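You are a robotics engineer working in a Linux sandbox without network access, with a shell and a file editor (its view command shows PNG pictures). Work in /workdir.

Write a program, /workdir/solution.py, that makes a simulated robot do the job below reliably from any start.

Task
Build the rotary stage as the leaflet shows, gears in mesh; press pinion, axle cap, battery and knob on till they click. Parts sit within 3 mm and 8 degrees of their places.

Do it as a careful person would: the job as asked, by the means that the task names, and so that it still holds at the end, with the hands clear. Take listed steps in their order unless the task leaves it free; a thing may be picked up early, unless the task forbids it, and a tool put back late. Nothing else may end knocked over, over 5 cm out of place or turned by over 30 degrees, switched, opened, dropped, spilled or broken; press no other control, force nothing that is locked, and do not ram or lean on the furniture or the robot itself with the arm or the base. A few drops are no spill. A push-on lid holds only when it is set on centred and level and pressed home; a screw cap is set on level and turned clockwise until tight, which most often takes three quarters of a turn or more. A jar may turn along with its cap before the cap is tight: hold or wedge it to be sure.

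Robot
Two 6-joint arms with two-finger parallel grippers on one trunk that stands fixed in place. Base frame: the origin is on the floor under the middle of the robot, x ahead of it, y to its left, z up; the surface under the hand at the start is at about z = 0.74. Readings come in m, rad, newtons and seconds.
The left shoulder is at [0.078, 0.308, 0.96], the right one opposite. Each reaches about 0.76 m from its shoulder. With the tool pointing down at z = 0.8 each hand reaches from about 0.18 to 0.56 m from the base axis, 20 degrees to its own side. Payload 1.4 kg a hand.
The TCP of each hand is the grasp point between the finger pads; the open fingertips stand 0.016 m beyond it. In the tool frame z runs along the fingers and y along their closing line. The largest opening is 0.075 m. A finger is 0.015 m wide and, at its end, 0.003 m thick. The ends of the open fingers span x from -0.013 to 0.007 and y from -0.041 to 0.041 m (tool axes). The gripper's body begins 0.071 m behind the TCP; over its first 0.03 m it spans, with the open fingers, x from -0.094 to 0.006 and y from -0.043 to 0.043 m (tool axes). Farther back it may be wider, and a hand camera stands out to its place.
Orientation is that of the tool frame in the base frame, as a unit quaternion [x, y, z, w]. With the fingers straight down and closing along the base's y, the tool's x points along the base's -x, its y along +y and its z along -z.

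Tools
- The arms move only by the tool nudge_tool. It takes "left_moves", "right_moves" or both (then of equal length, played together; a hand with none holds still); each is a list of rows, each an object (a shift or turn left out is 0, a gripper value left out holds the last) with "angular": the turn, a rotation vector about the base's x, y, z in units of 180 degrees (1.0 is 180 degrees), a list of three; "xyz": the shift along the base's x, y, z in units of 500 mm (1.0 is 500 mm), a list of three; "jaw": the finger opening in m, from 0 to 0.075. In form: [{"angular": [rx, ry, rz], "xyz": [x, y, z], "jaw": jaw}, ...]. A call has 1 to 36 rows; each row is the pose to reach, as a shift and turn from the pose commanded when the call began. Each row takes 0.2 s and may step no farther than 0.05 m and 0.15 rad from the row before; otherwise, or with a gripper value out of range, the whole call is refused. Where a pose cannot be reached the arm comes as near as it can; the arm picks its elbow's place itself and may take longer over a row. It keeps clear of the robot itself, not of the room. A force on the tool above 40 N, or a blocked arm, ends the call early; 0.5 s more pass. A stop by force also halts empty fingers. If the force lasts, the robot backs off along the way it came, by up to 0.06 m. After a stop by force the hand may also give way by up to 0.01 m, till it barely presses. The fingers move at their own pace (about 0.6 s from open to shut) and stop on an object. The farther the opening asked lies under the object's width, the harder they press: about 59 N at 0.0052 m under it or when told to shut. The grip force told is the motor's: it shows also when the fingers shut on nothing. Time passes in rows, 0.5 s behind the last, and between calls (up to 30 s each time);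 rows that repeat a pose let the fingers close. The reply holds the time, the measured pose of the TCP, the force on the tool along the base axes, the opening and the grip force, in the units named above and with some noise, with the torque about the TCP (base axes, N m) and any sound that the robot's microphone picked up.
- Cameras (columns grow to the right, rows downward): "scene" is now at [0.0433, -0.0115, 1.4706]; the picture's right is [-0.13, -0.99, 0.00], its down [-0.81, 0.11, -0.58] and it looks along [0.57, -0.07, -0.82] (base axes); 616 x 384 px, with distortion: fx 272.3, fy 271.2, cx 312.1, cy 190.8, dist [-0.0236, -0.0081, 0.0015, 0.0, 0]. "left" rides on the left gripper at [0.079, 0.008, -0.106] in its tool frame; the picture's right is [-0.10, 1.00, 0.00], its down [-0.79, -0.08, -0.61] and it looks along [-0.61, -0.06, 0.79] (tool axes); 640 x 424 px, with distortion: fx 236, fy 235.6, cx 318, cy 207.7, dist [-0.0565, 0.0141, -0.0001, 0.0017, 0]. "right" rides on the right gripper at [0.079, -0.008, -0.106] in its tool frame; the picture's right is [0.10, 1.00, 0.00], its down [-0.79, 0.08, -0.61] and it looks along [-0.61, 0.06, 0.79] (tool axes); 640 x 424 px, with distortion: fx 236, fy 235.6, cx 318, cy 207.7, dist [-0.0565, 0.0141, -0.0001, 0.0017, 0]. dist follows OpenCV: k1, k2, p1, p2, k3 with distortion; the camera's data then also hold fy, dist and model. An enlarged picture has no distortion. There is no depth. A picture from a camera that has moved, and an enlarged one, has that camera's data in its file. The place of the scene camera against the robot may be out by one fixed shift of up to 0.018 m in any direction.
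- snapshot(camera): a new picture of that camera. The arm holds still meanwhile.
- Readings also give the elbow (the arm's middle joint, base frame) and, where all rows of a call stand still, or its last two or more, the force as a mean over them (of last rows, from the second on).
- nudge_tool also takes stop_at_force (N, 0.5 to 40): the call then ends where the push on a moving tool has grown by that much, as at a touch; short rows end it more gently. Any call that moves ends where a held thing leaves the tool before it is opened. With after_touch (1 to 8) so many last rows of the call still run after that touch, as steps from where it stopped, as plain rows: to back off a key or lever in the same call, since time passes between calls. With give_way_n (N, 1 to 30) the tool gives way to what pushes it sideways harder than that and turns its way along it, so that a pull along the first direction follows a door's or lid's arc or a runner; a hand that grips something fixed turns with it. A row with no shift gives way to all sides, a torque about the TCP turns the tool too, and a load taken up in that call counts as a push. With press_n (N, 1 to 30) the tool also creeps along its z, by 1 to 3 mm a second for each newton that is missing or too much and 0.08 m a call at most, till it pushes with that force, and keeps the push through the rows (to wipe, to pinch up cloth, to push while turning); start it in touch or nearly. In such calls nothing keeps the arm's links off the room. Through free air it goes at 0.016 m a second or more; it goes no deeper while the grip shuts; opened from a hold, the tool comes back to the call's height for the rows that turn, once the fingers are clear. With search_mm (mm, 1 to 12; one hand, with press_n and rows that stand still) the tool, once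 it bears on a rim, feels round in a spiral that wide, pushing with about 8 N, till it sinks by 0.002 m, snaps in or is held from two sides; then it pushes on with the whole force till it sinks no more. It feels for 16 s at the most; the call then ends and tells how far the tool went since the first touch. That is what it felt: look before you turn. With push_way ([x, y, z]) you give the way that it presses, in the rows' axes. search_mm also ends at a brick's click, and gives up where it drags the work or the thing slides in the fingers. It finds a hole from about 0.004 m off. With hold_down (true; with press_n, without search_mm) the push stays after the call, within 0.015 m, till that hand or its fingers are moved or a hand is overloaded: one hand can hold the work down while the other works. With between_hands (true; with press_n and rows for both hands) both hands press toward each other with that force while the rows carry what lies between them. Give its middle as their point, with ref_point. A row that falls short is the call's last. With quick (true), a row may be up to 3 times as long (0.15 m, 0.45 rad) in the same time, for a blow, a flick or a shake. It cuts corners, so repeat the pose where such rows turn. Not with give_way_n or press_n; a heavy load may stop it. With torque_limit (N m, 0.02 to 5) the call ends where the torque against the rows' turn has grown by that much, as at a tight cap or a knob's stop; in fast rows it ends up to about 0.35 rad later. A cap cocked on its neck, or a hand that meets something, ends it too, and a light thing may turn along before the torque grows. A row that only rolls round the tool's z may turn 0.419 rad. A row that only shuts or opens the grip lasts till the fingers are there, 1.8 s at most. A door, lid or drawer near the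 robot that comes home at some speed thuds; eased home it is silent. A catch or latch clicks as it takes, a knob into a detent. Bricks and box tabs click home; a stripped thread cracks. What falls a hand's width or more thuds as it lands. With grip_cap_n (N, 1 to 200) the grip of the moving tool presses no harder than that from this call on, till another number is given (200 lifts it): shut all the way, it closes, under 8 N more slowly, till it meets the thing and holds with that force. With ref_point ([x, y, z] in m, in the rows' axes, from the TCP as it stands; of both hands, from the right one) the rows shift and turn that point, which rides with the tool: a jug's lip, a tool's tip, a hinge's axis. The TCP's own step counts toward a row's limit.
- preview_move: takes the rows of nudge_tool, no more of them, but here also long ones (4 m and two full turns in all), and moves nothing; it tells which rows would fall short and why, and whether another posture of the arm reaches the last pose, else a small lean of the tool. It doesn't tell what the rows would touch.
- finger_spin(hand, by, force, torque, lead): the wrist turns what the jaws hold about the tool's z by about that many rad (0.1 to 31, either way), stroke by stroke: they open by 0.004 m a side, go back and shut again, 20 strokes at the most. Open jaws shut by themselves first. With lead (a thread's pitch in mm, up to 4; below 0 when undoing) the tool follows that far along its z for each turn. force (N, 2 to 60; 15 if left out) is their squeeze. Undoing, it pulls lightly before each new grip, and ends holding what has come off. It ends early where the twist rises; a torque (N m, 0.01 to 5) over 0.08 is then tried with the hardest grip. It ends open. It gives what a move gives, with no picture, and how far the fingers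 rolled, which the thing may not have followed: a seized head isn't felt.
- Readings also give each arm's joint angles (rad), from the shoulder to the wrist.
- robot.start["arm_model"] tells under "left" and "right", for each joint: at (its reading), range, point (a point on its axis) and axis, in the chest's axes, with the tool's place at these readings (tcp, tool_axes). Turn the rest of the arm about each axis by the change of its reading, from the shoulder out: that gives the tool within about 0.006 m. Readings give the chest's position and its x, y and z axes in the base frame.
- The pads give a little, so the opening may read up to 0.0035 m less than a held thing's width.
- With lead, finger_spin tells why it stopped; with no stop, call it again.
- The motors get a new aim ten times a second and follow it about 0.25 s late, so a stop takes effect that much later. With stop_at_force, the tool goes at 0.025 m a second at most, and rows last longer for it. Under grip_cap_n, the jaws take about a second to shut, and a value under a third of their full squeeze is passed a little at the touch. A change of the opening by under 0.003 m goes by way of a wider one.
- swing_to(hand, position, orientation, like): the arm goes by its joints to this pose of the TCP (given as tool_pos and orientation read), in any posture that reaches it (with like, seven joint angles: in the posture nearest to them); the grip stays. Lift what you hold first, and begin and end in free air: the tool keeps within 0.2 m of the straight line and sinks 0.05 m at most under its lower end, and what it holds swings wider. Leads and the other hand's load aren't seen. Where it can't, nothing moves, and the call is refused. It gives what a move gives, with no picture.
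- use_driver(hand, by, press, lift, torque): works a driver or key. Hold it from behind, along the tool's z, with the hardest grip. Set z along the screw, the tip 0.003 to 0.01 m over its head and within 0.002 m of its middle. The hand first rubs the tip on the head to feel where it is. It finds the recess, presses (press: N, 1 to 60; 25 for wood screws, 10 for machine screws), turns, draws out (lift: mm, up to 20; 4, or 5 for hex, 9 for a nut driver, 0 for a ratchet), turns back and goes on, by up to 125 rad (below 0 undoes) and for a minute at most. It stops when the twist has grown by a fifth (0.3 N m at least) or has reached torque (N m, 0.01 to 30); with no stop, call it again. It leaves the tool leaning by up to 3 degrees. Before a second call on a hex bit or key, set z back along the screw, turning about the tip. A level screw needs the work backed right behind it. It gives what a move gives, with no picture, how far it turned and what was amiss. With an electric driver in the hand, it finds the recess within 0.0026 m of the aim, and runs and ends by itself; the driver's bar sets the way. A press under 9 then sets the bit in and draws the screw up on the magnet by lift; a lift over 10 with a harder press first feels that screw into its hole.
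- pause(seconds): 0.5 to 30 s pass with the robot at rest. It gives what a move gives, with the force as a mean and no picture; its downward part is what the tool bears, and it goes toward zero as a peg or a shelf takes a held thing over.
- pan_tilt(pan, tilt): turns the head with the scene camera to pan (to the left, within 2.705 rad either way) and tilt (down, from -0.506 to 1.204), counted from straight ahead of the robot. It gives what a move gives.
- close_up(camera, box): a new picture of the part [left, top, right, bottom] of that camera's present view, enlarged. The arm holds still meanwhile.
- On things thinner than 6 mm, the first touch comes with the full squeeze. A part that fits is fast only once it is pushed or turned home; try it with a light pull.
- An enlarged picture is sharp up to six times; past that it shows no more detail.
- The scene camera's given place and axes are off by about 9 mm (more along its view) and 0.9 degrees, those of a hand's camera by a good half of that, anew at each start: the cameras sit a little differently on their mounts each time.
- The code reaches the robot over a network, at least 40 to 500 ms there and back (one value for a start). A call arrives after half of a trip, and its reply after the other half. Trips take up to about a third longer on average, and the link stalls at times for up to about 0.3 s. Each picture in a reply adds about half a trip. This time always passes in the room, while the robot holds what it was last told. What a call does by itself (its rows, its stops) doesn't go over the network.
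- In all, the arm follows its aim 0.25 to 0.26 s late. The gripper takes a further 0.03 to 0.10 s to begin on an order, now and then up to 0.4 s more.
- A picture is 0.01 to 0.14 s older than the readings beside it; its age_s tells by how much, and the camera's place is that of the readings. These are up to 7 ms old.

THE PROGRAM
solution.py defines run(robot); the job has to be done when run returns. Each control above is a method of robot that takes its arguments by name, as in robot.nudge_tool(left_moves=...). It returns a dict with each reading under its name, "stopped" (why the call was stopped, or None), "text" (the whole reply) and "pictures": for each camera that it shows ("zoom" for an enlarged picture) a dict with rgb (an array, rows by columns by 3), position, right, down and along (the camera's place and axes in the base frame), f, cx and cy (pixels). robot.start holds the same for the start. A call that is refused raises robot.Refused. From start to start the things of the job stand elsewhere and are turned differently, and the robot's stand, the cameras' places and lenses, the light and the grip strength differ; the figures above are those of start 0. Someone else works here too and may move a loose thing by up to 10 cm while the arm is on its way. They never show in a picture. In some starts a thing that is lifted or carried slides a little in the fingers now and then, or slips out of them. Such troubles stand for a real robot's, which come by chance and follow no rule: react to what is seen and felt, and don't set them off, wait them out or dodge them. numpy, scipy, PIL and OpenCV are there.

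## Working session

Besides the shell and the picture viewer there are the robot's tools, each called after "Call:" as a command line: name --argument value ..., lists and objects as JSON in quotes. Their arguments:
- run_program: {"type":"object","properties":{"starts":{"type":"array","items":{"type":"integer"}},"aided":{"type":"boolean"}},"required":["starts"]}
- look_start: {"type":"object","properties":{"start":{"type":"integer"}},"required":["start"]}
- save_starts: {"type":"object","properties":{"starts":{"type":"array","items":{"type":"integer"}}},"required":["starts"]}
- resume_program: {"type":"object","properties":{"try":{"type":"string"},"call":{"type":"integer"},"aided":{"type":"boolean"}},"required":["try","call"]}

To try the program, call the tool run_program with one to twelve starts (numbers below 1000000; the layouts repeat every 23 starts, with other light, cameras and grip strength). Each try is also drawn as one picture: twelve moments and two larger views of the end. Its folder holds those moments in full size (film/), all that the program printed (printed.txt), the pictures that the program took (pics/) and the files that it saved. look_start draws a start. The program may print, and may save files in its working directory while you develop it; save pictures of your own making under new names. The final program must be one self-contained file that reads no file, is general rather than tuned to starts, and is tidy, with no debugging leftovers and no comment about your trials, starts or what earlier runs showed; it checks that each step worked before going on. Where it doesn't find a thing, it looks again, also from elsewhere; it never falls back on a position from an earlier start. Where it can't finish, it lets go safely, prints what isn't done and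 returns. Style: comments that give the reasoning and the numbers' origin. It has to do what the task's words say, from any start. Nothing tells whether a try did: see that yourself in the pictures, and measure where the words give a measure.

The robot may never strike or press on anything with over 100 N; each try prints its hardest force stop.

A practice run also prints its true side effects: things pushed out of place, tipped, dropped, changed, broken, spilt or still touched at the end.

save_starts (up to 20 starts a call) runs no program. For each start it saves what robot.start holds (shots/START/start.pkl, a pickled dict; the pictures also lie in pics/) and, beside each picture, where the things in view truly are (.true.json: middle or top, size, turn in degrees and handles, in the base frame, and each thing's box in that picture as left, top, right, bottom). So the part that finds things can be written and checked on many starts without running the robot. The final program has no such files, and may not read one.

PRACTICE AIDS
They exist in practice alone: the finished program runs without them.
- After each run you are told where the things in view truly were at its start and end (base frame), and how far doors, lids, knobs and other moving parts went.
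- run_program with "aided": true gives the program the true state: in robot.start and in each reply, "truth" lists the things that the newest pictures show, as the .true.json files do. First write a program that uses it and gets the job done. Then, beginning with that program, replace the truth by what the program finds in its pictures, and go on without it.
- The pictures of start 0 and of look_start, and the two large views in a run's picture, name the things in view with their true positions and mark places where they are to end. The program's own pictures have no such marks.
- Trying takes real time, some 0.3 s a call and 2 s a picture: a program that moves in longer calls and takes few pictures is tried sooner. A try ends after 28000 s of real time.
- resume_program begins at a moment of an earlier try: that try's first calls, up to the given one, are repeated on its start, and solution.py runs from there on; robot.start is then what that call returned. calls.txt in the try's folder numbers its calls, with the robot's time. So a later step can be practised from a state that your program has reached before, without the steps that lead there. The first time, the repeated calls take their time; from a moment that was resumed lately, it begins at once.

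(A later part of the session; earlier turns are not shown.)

View /workdir/pics/m0.png

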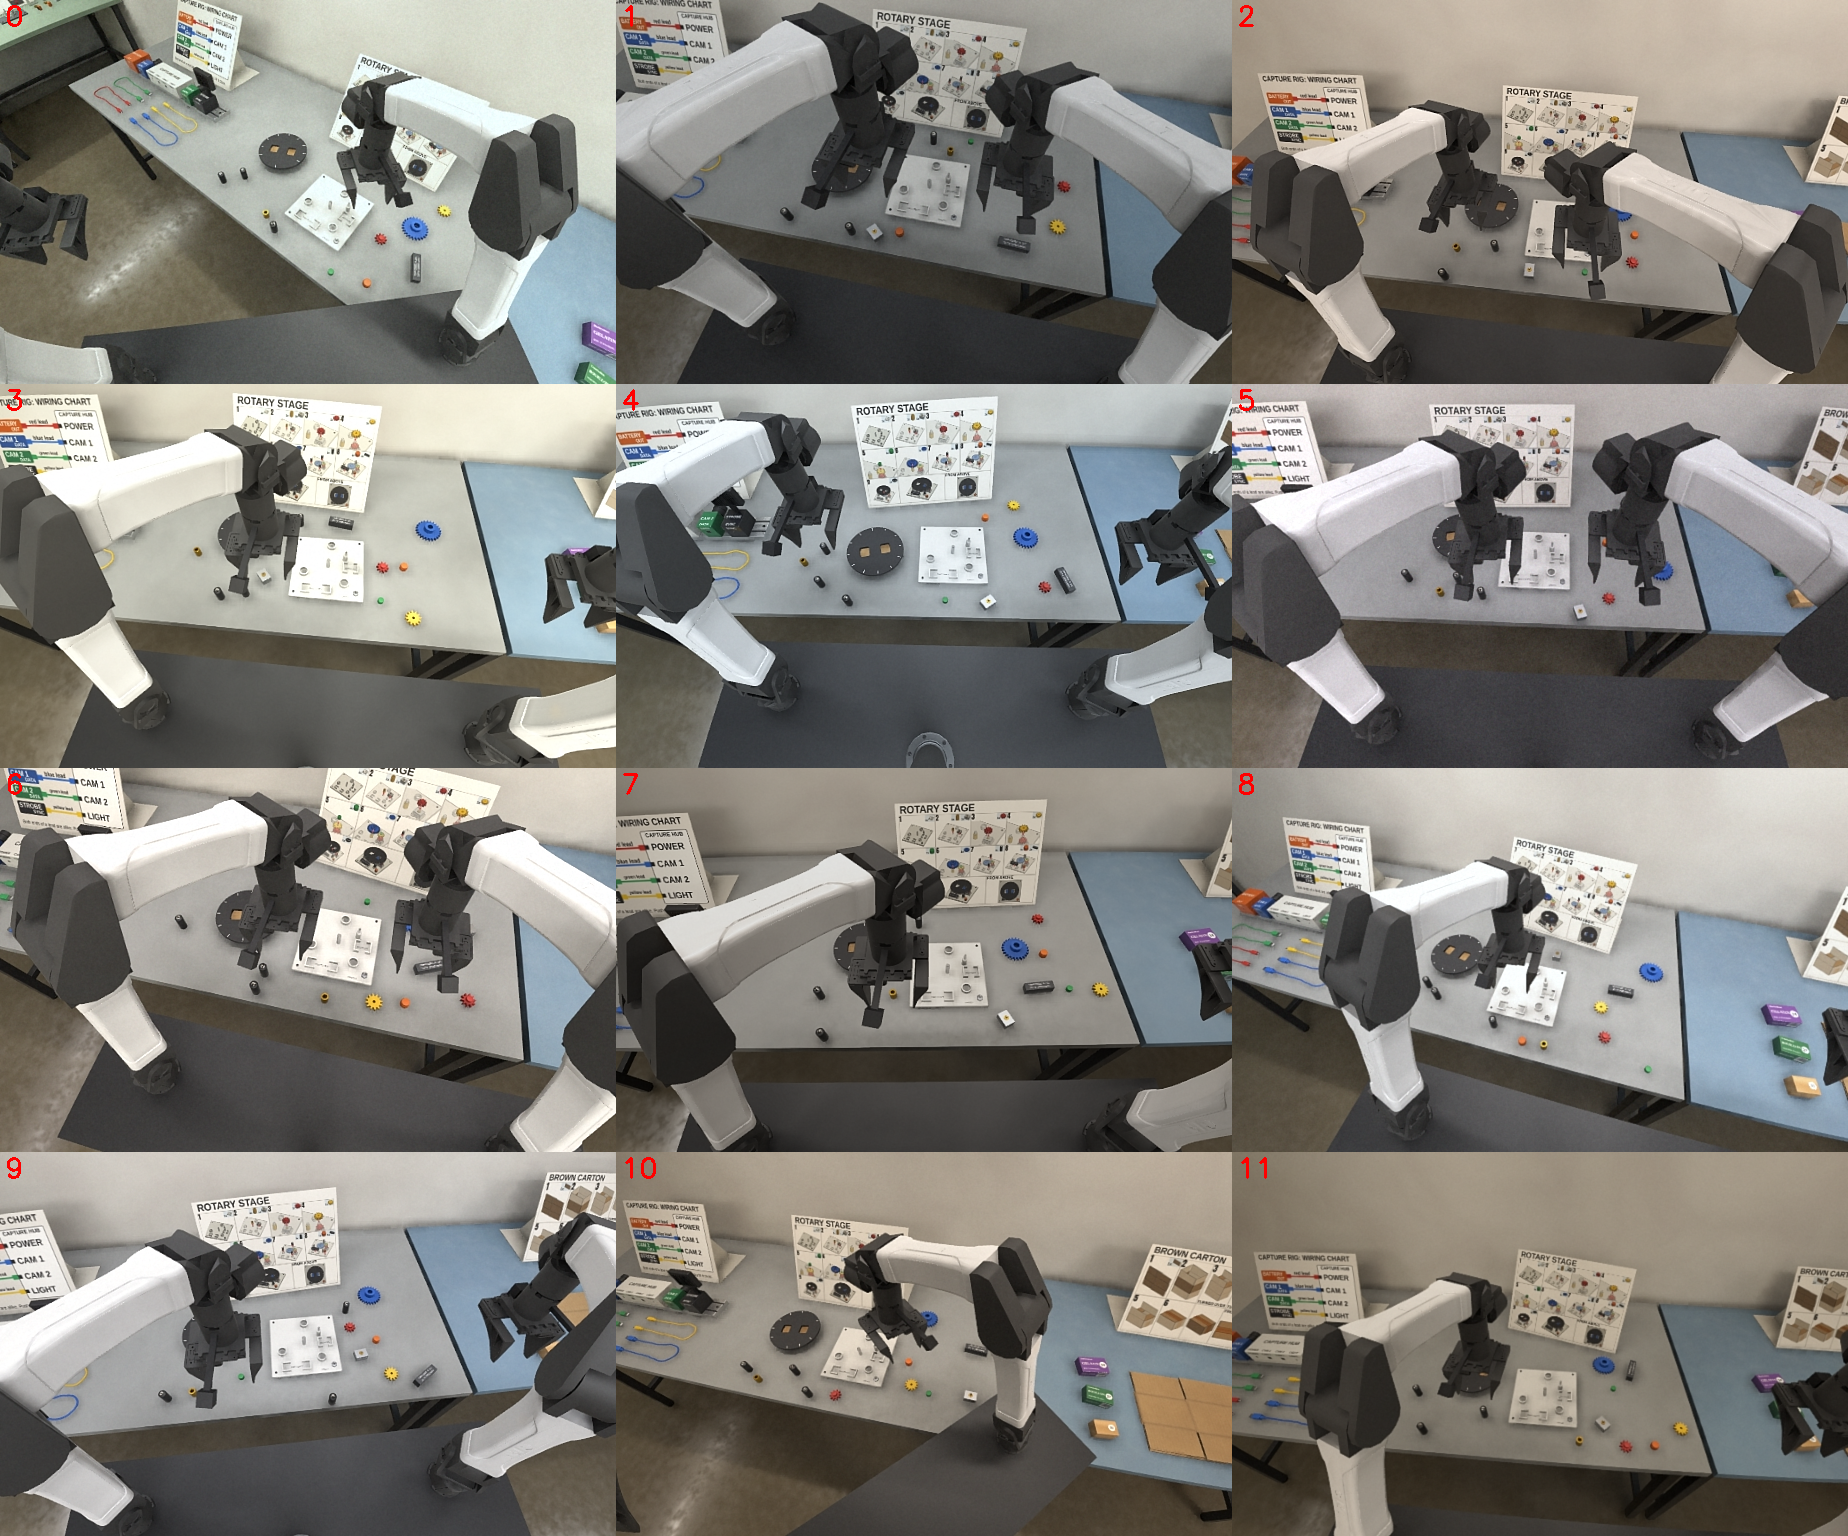

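View /workdir/pics/m1.png

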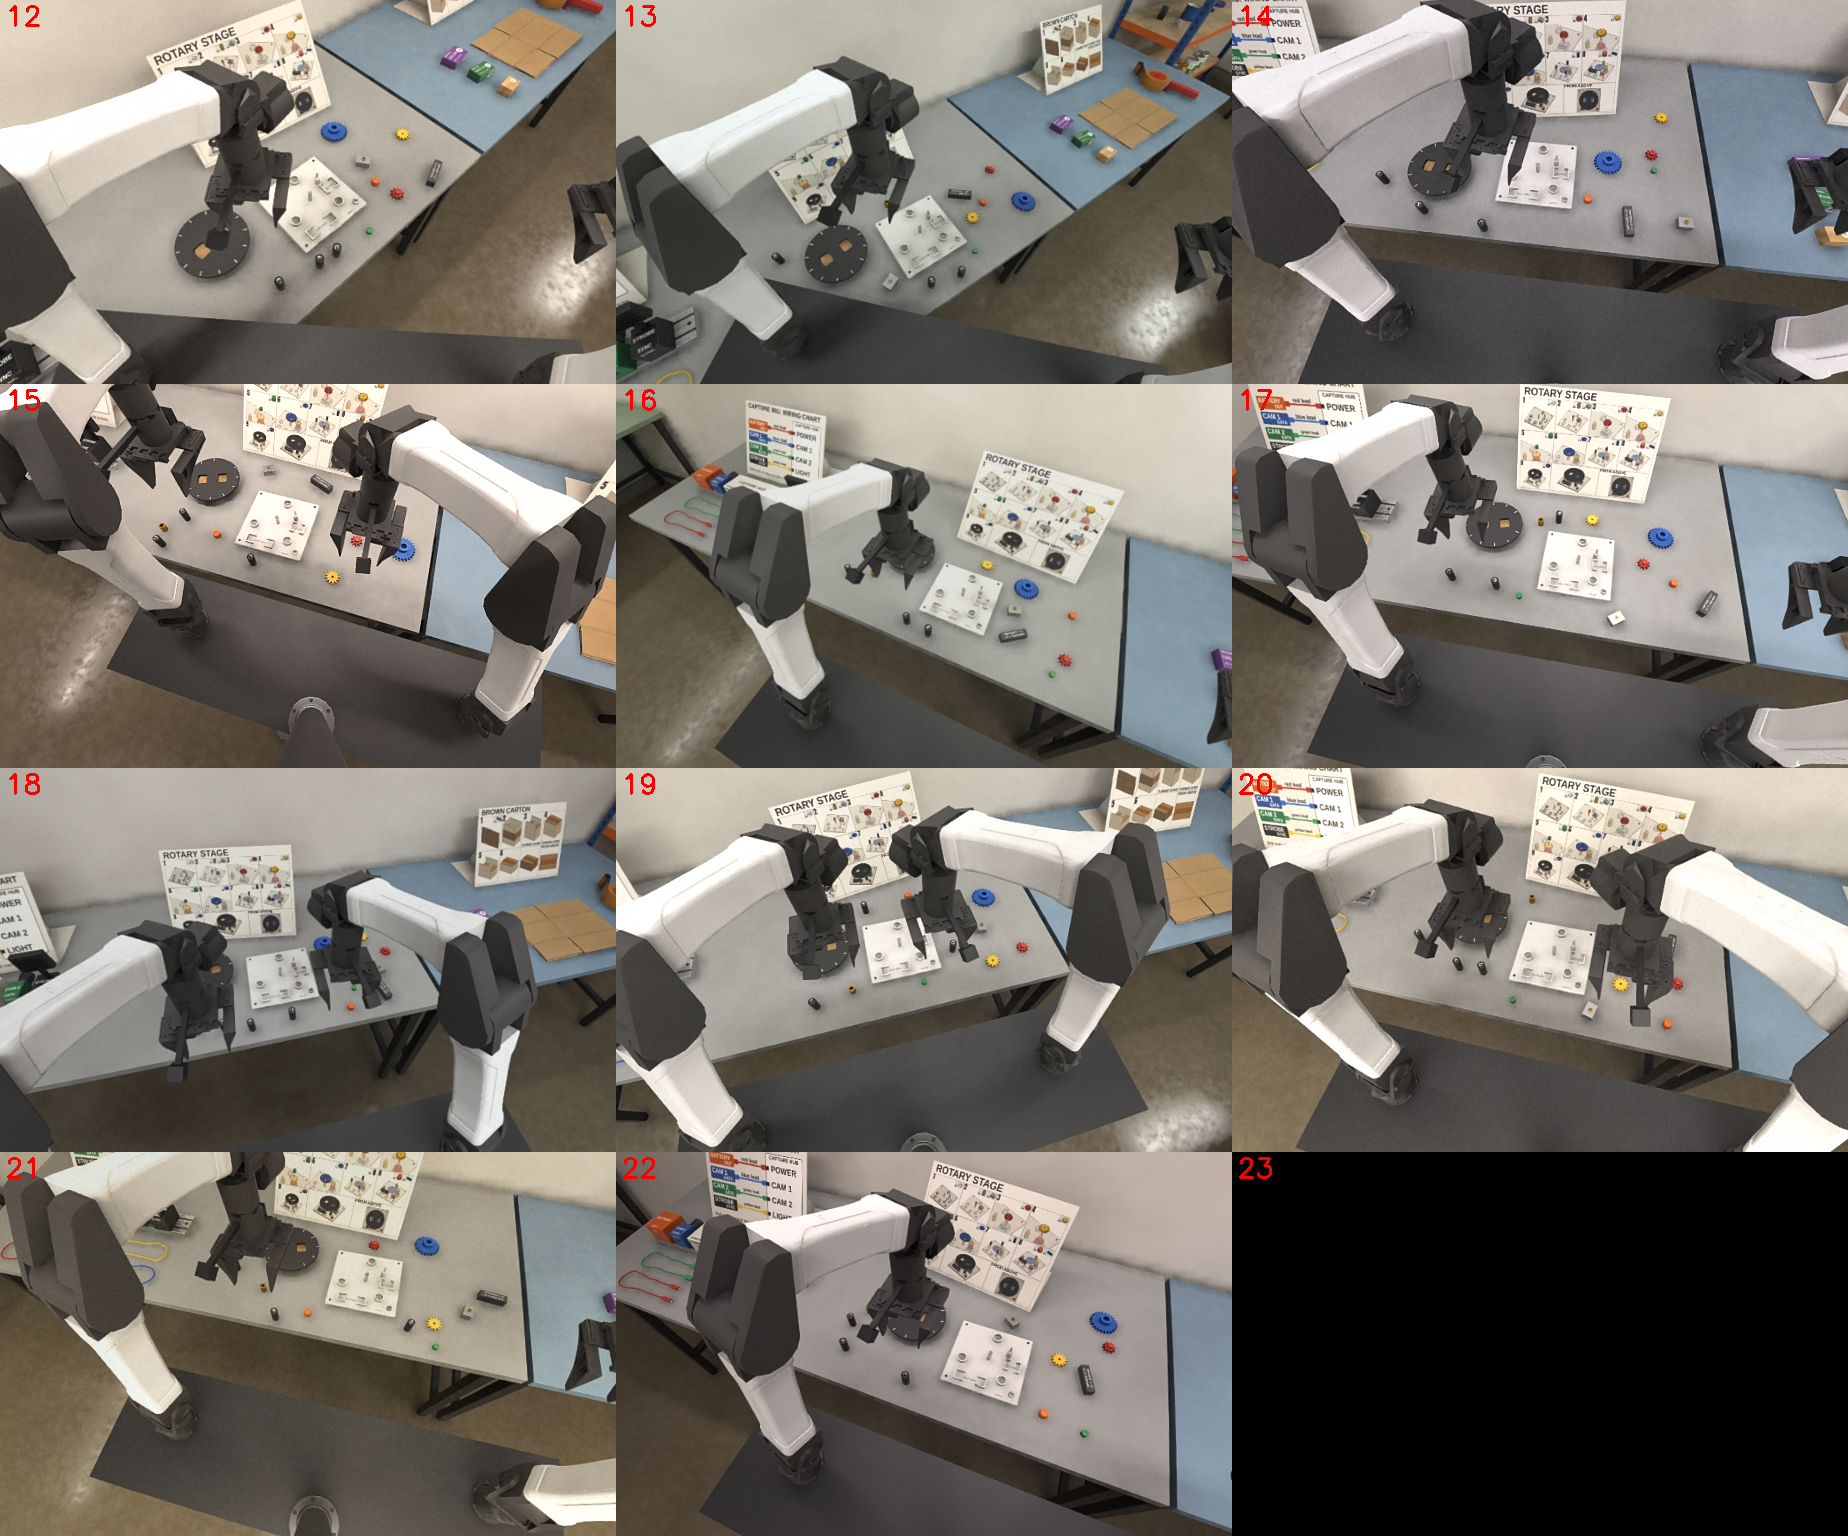

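```bash
cd /workdir; cat > solution.py <<'EOF'
import numpy as np, cv2, pickle
def run(robot):
    r=robot.close_up(camera="scene", box=[225,5,395,130])
    print(r['text'])
    print({k:(v.shape if k=='rgb' else v) for k,v in r['pictures']['zoom'].items()})
    for b in ([230,10,330,72],[295,10,395,72],[230,45,330,107],[295,45,395,107],[230,70,330,132],[295,70,395,132],[285,138,390,205],[215,135,310,200],[315,190,410,250],[380,110,470,170],[405,165,495,225],[170,155,260,230]):
        r=robot.close_up(camera="scene", box=b)
    print(robot.start.keys())
    print(robot.start.get('truth'))
    print([m for m in dir(robot) if not m.startswith('_')])
EOF
```

```text
(no output)
```

Call:
run_program --starts '[4]' --aided true

```text
start 4: the program ran to its end; ended at 5 s after 13 calls; force stops 0; side effects: none; picture: runs/003_start4/film.png
truly, at the start (base frame, m): roller post middle [0.471, 0.331, 0.764], turned -149.0 degrees; roller post middle [0.303, 0.234, 0.764], turned 120.0 degrees; roller post middle [0.358, 0.324, 0.764], turned -82.0 degrees; brass bush middle [0.429, 0.39, 0.752], turned 118.0 degrees; gear motor middle [0.309, -0.149, 0.756], turned 125.0 degrees; yellow idler gear middle [0.664, -0.264, 0.745], turned 156.0 degrees; blue drive gear middle [0.533, -0.286, 0.752], turned 112.0 degrees; stage platter middle [0.465, 0.177, 0.759], turned -77.0 degrees; red pinion middle [0.361, -0.316, 0.749], turned 176.0 degrees; axle cap middle [0.316, -0.033, 0.746], turned -15.0 degrees; stage battery middle [0.38, -0.373, 0.752], turned -163.0 degrees; speed knob middle [0.608, -0.164, 0.748], turned 45.0 degrees; platter rest middle [0.465, 0.177, 0.75], turned -87.0 degrees; stage base middle [0.468, -0.055, 0.767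], turned -90.0 degrees; beech test block middle [0.363, -0.795, 0.757], turned -85.0 degrees
truly, at the end (base frame, m): roller post middle [0.471, 0.331, 0.764], turned -149.0 degrees; roller post middle [0.303, 0.234, 0.764], turned 120.0 degrees; roller post middle [0.358, 0.324, 0.764], turned -82.0 degrees; brass bush middle [0.429, 0.39, 0.752], turned 118.0 degrees; gear motor middle [0.309, -0.149, 0.756], turned 125.0 degrees; yellow idler gear middle [0.664, -0.264, 0.745], turned 156.0 degrees; blue drive gear middle [0.533, -0.286, 0.752], turned 112.0 degrees; stage platter middle [0.465, 0.177, 0.759], turned -77.0 degrees; red pinion middle [0.361, -0.316, 0.749], turned 176.0 degrees; axle cap middle [0.316, -0.033, 0.746], turned -15.0 degrees; stage battery middle [0.38, -0.373, 0.752], turned -163.0 degrees; speed knob middle [0.608, -0.164, 0.748], turned 45.0 degrees; platter rest middle [0.465, 0.177, 0.75], turned -87.0 degrees; stage base middle [0.468, -0.055, 0.767], turned -90.0 degrees; beech test block middle [0.363, -0.795, 0.757], turned -85.0 degrees
t_wrist_torque', 'left_grip_width', 'left_finger_force', 'left_joint angles', 'left_elbow', 'right_tool_pos', 'right_orientation', 'right_ft_force', 'right_wrist_torque', 'right_grip_width', 'right_finger_force', 'right_joint angles', 'right_elbow', 'chest position', 'chest axes', 'head pan, tilt', 'truth', 'pictures', 'arm_model'])
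[{'name': 'roller post', 'centre': [0.471, 0.331, 0.764], 'size': [0.02, 0.02, 0.048], 'yaw': -149.0, 'tilt': 0, 'foot_top_z': [0.74, 0.788]}, {'name': 'roller post', 'centre': [0.303, 0.234, 0.764], 'size': [0.02, 0.02, 0.048], 'yaw': 120.0, 'tilt': 0, 'foot_top_z': [0.74, 0.788]}, {'name': 'roller post', 'centre': [0.358, 0.324, 0.764], 'size': [0.02, 0.02, 0.048], 'yaw': -82.0, 'tilt': 0, 'foot_top_z': [0.74, 0.788]}, {'name': 'brass bush', 'centre': [0.429, 0.39, 0.752], 'size': [0.018, 0.018, 0.024], 'yaw': 118.0, 'tilt': 0, 'foot_top_z': [0.74, 0.764]}, {'name': 'gear motor', 'centre': [0.309, -0.149, 0.756], 'size': [0.036, 0.026, 0.033], 'yaw': 125.0, 'tilt': 0, 'foot_top_z': [0.74, 0.773]}, {'name': 'yellow idler gear', 'centre': [0.664, -0.264, 0.745], 'size': [0.04, 0.04, 0.01], 'yaw': 156.0, 'tilt': 0, 'foot_top_z': [0.74, 0.75]}, {'name': 'blue drive gear', 'centre': [0.533, -0.286, 0.752], 'size': [0.077, 0.077, 0.024], 'yaw': 112.0, 'tilt': 0, 'foot_top_z': [0.74, 0.764]}, {'name': 'stage platter', 'centre': [0.465, 0.177, 0.759], 'size': [0.17, 0.17, 0.017], 'yaw': -77.0, 'tilt': 0, 'foot_top_z': [0.751, 0.768]}, {'name': 'red pinion', 'centre': [0.361, -0.316, 0.749], 'size': [0.035, 0.035, 0.018], 'yaw': 176.0, 'tilt': 0, 'foot_top_z': [0.74, 0.758]}, {'name': 'axle cap', 'centre': [0.316, -0.033, 0.746], 'size': [0.016, 0.016, 0.012], 'yaw': -15.0, 'tilt': 0, 'foot_top_z': [0.74, 0.752]}, {'name': 'stage battery', 'centre': [0.38, -0.373, 0.752], 'size': [0.075, 0.021, 0.024], 'yaw': -163.0, 'tilt': 0, 'foot_top_z': [0.74, 0.764]}, {'name': 'speed knob', 'centre': [0.608, -0.164, 0.748], 'size': [0.021, 0.021, 0.017], 'yaw': 45.0, 'tilt': 0, 'foot_top_z': [0.74, 0.757]}, {'name': 'platter rest', 'centre': [0.465, 0.177, 0.75], 'size': [0.09, 0.09, 0.02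], 'yaw': -87.0, 'tilt': 0, 'foot_top_z': [0.74, 0.76]}, {'name': 'stage base', 'centre': [0.468, -0.055, 0.767], 'size': [0.2, 0.2, 0.054], 'yaw': -90.0, 'tilt': 0, 'foot_top_z': [0.74, 0.794]}, {'name': 'beech test block', 'centre': [0.363, -0.795, 0.757], 'size': [0.06, 0.04, 0.035], 'yaw': -85.0, 'tilt': 0, 'foot_top_z': [0.74, 0.775]}]
['Refused', 'start']
```

```bash
cd /workdir; ls -R runs/003_start4; cat runs/003_start4/printed.txt | head -30; cat runs/003_start4/calls.txt
```

```text
runs/003_start4:
calls.txt
film
film.png
pics
printed.txt
solution.py

runs/003_start4/film:
00_0s.png
01_0s.png
02_0s.png
03_0s.png
04_0s.png
05_0s.png
06_5s.png
07_5s.png
08_5s.png
09_5s.png
10_5s.png
11_5s.png

runs/003_start4/pics:
000_left.json
000_left.png
000_right.json
000_right.png
000_scene.json
000_scene.png
001_zoom.json
001_zoom.png
002_zoom.json
002_zoom.png
003_zoom.json
003_zoom.png
004_zoom.json
004_zoom.png
005_zoom.json
005_zoom.png
006_zoom.json
006_zoom.png
007_zoom.json
007_zoom.png
008_zoom.json
008_zoom.png
009_zoom.json
009_zoom.png
010_zoom.json
010_zoom.png
011_zoom.json
011_zoom.png
012_zoom.json
012_zoom.png
013_zoom.json
013_zoom.png
2.98 times; it has an f, cx and cy of its own
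{'position': array([0.0342, 0.0023, 1.4613]), 'right': array([ 0.0278, -0.9996,  0.    ]), 'down': array([-0.8754, -0.0244, -0.4828]), 'along': array([ 0.4826,  0.0134, -0.8757]), 'f': 818.4, 'cx': 314.4, 'cy': 567.3, 'age_s': 0.019, 'rgb': (385, 616, 3)}
dict_keys(['stopped', 'text', 't', 'left_tool_pos', 'left_orientation', 'left_ft_force', 'left_wrist_torque', 'left_grip_width', 'left_finger_force', 'left_joint angles', 'left_elbow', 'right_tool_pos', 'right_orientation', 'right_ft_force', 'right_wrist_torque', 'right_grip_width', 'right_finger_force', 'right_joint angles', 'right_elbow', 'chest position', 'chest axes', 'head pan, tilt', 'truth', 'pictures', 'arm_model'])
[{'name': 'roller post', 'centre': [0.471, 0.331, 0.764], 'size': [0.02, 0.02, 0.048], 'yaw': -149.0, 'tilt': 0, 'foot_top_z': [0.74, 0.788]}, {'name': 'roller post', 'centre': [0.303, 0.234, 0.764], 'size': [0.02, 0.02, 0.048], 'yaw': 120.0, 'tilt': 0, 'foot_top_z': [0.74, 0.788]}, {'name': 'roller post', 'centre': [0.358, 0.324, 0.764], 'size': [0.02, 0.02, 0.048], 'yaw': -82.0, 'tilt': 0, 'foot_top_z': [0.74, 0.788]}, {'name': 'brass bush', 'centre': [0.429, 0.39, 0.752], 'size': [0.018, 0.018, 0.024], 'yaw': 118.0, 'tilt': 0, 'foot_top_z': [0.74, 0.764]}, {'name': 'gear motor', 'centre': [0.309, -0.149, 0.756], 'size': [0.036, 0.026, 0.033], 'yaw': 125.0, 'tilt': 0, 'foot_top_z': [0.74, 0.773]}, {'name': 'yellow idler gear', 'centre': [0.664, -0.264, 0.745], 'size': [0.04, 0.04, 0.01], 'yaw': 156.0, 'tilt': 0, 'foot_top_z': [0.74, 0.75]}, {'name': 'blue drive gear', 'centre': [0.533, -0.286, 0.752], 'size': [0.077, 0.077, 0.024], 'yaw': 112.0, 'tilt': 0, 'foot_top_z': [0.74, 0.764]}, {'name': 'stage platter', 'centre': [0.465, 0.177, 0.759], 'size': [0.17, 0.17, 0.017], 'yaw': -77.0, 'tilt': 0, 'foot_top_z':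 [0.751, 0.768]}, {'name': 'red pinion', 'centre': [0.361, -0.316, 0.749], 'size': [0.035, 0.035, 0.018], 'yaw': 176.0, 'tilt': 0, 'foot_top_z': [0.74, 0.758]}, {'name': 'axle cap', 'centre': [0.316, -0.033, 0.746], 'size': [0.016, 0.016, 0.012], 'yaw': -15.0, 'tilt': 0, 'foot_top_z': [0.74, 0.752]}, {'name': 'stage battery', 'centre': [0.38, -0.373, 0.752], 'size': [0.075, 0.021, 0.024], 'yaw': -163.0, 'tilt': 0, 'foot_top_z': [0.74, 0.764]}, {'name': 'speed knob', 'centre': [0.608, -0.164, 0.748], 'size': [0.021, 0.021, 0.017], 'yaw': 45.0, 'tilt': 0, 'foot_top_z': [0.74, 0.757]}, {'name': 'platter rest', 'centre': [0.465, 0.177, 0.75], 'size': [0.09, 0.09, 0.02], 'yaw': -87.0, 'tilt': 0, 'foot_top_z': [0.74, 0.76]}, {'name': 'stage base', 'centre': [0.468, -0.055, 0.767], 'size': [0.2, 0.2, 0.054], 'yaw': -90.0, 'tilt': 0, 'foot_top_z': [0.74, 0.794]}, {'name': 'beech test block', 'centre': [0.363, -0.795, 0.757], 'size': [0.06, 0.04, 0.035], 'yaw': -85.0, 'tilt': 0, 'foot_top_z': [0.74, 0.775]}]
['Refused', 'start']
1 0.2 s close_up
2 0.5 s close_up
3 0.9 s close_up
4 1.2 s close_up
5 1.6 s close_up
6 1.9 s close_up
7 2.3 s close_up
8 2.7 s close_up
9 3.0 s close_up
10 3.4 s close_up
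11 3.7 s close_up
12 4.1 s close_up
13 4.4 s close_up
```

```bash
cd /workdir; python3 -c "
import cv2, numpy as np
d='runs/003_start4/pics/'
L=lambda i: cv2.resize(cv2.imread(d+f'{i:03d}_zoom.png'),None,fx=1.5,fy=1.5,interpolation=cv2.INTER_CUBIC)
cv2.imwrite('pics/leaf.png',np.vstack([np.hstack([L(2),L(3)]),np.hstack([L(6),L(7)])]))
cv2.imwrite('pics/parts.png',np.vstack([np.hstack([L(8),L(9)]),np.hstack([L(10),L(11)]),np.hstack([L(12),L(13)])]))
"
```

```text
(no output)
```

View /workdir/pics/leaf.png

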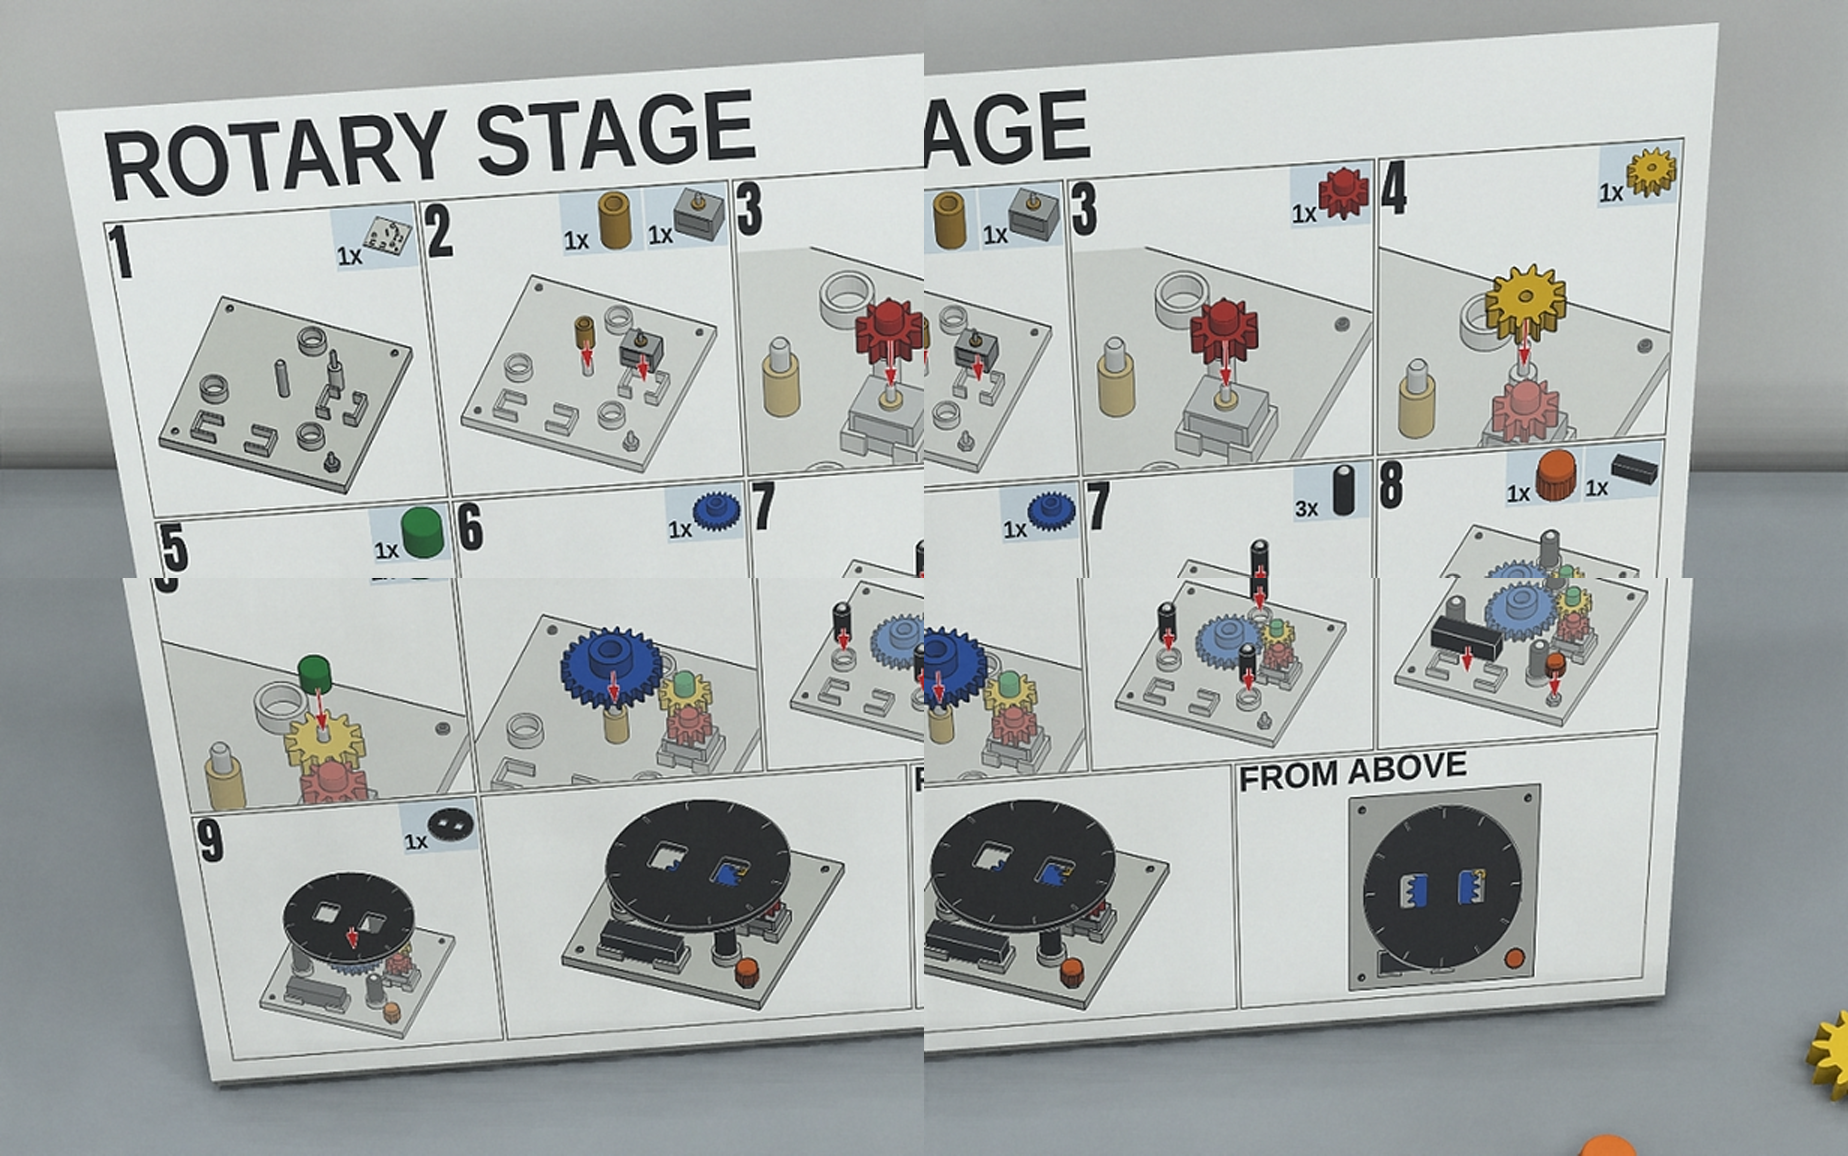

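View /workdir/pics/parts.png

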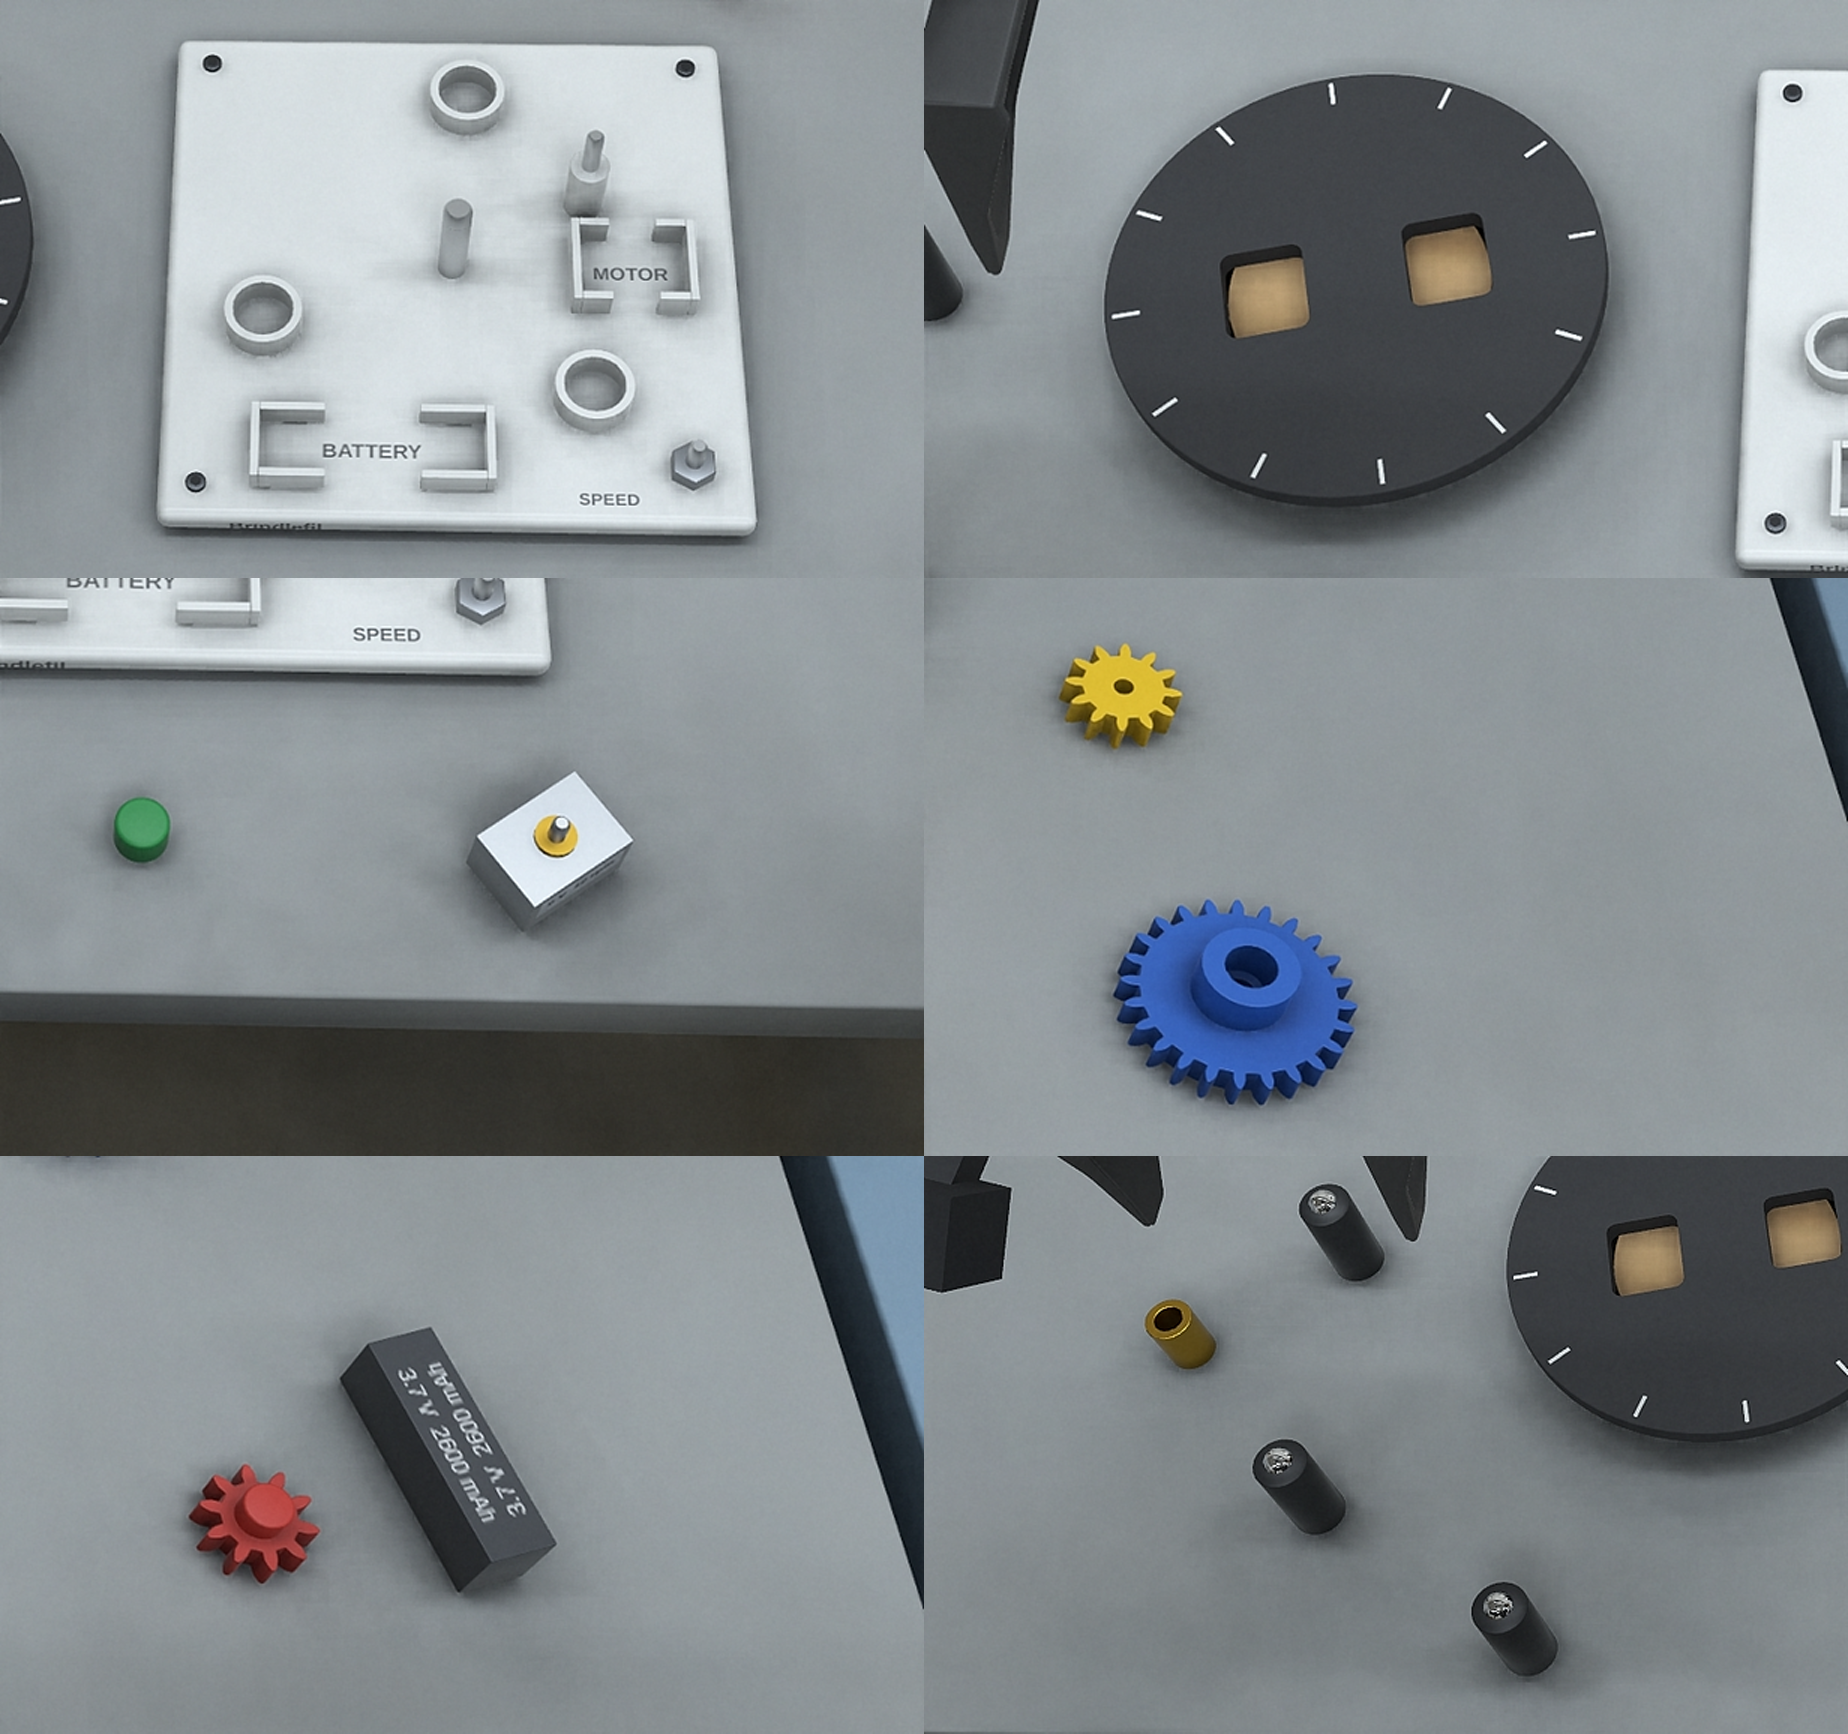

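```bash
cd /workdir; mkdir -p dev; cat > dev/kin0.py <<'EOF'
import pickle, numpy as np
from scipy.spatial.transform import Rotation as Rot
np.set_printoptions(precision=4,suppress=True,linewidth=160)
def fk_all(m,q):
    R=np.eye(3);t=np.zeros(3);pts=[];axs=[]
    for i in range(7):
        a=np.array(m['axis'][i],float);p=np.array(m['point'][i])
        pts.append(R@p+t);axs.append(R@a)
        if np.linalg.norm(a)<.5: continue
        a/=np.linalg.norm(a)
        Ri=Rot.from_rotvec(a*(q[i]-m['at'][i])).as_matrix()
        t=t+R@(p-Ri@p);R=R@Ri
    return np.array(pts),np.array(axs),R@np.array(m['tcp'])+t,R@np.array(m['tool_axes']).T
for st in (0,4,10):
  s=pickle.load(open(f'shots/{st}/start.pkl','rb'))
  for h in ('left','right'):
    m=s['arm_model'][h]
    P,A,t,R=fk_all(m,[0,0,0,np.pi/2,np.pi/2,np.pi/2,0])
    print(st,h,s['chest position']);print(np.hstack([P,A]));print(t);print(R)
EOF
python3 dev/kin0.py | head -60
```

```text
0 left [-0.0, 0.0002, 0.9601]
[[ 0.06    0.3    -0.0409  0.      0.     -1.    ]
 [ 0.08    0.3    -0.     -0.0001  1.      0.    ]
 [ 0.08    0.3    -0.      0.      0.      0.    ]
 [ 0.08    0.3     0.264  -0.0001  1.      0.    ]
 [ 0.3249  0.3     0.3241 -0.0001  1.      0.    ]
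 [ 0.3645  0.3     0.25    1.      0.0001  0.0001]
 [ 0.325   0.3     0.2147 -0.0001 -0.      1.    ]]
[0.2809 0.3    0.0837]
[[-1.     -0.      0.0001]
 [-0.      1.      0.    ]
 [-0.0001 -0.     -1.    ]]
0 right [-0.0, 0.0002, 0.9601]
[[ 0.06   -0.3    -0.0409  0.      0.      1.    ]
 [ 0.0801 -0.3    -0.      0.      1.      0.    ]
 [ 0.0801 -0.3    -0.      0.      0.      0.    ]
 [ 0.08   -0.2999  0.264   0.      1.      0.    ]
 [ 0.325  -0.2999  0.324   0.      1.      0.    ]
 [ 0.3645 -0.3     0.25   -1.      0.     -0.0001]
 [ 0.325  -0.3     0.2147  0.0001 -0.     -1.    ]]
[ 0.281  -0.2999  0.0837]
[[-1.     -0.0001  0.0001]
 [-0.      1.     -0.    ]
 [-0.0002 -0.     -1.    ]]
4 left [0.0, 0.0001, 0.9601]
[[ 0.06    0.3    -0.0409  0.      0.     -1.    ]
 [ 0.08    0.3    -0.     -0.0001  1.      0.    ]
 [ 0.08    0.3    -0.      0.      0.      0.    ]
 [ 0.08    0.3     0.264  -0.0001  1.      0.    ]
 [ 0.325   0.3     0.324  -0.0001  1.     -0.    ]
 [ 0.3645  0.3001  0.25    1.      0.0001 -0.    ]
 [ 0.3249  0.3     0.2147  0.     -0.0001  1.    ]]
[0.281  0.3001 0.0837]
[[-1.     -0.0001 -0.    ]
 [-0.0001  1.      0.0001]
 [ 0.      0.0001 -1.    ]]
4 right [0.0, 0.0001, 0.9601]
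[[ 0.06   -0.3    -0.0409  0.      0.      1.    ]
 [ 0.08   -0.3     0.     -0.      1.      0.    ]
 [ 0.08   -0.3     0.      0.      0.      0.    ]
 [ 0.08   -0.3     0.264  -0.      1.     -0.    ]
 [ 0.325  -0.3     0.324  -0.      1.      0.    ]
 [ 0.3645 -0.3     0.25   -1.     -0.     -0.    ]
 [ 0.3249 -0.3     0.2147  0.      0.     -1.    ]]
[ 0.281  -0.3     0.0837]
[[-1.     -0.0001  0.    ]
 [ 0.      1.      0.    ]
 [-0.0001  0.     -1.    ]]
10 left [-0.0001, 0.0001, 0.96]
[[ 0.06    0.3    -0.0409  0.      0.     -1.    ]
 [ 0.08    0.3     0.      0.0001  1.      0.    ]
 [ 0.08    0.3     0.      0.      0.      0.    ]
 [ 0.0801  0.3     0.264   0.0001  1.     -0.    ]
 [ 0.3251  0.3     0.324   0.0001  1.     -0.    ]
 [ 0.3646  0.3     0.25    1.     -0.0001 -0.    ]
 [ 0.325   0.3     0.2147  0.0001  0.0001  1.    ]]
[0.2811 0.3    0.0837]
[[-1.      0.     -0.0001]
 [ 0.0001  1.     -0.0001]
 [ 0.     -0.     -1.    ]]
```

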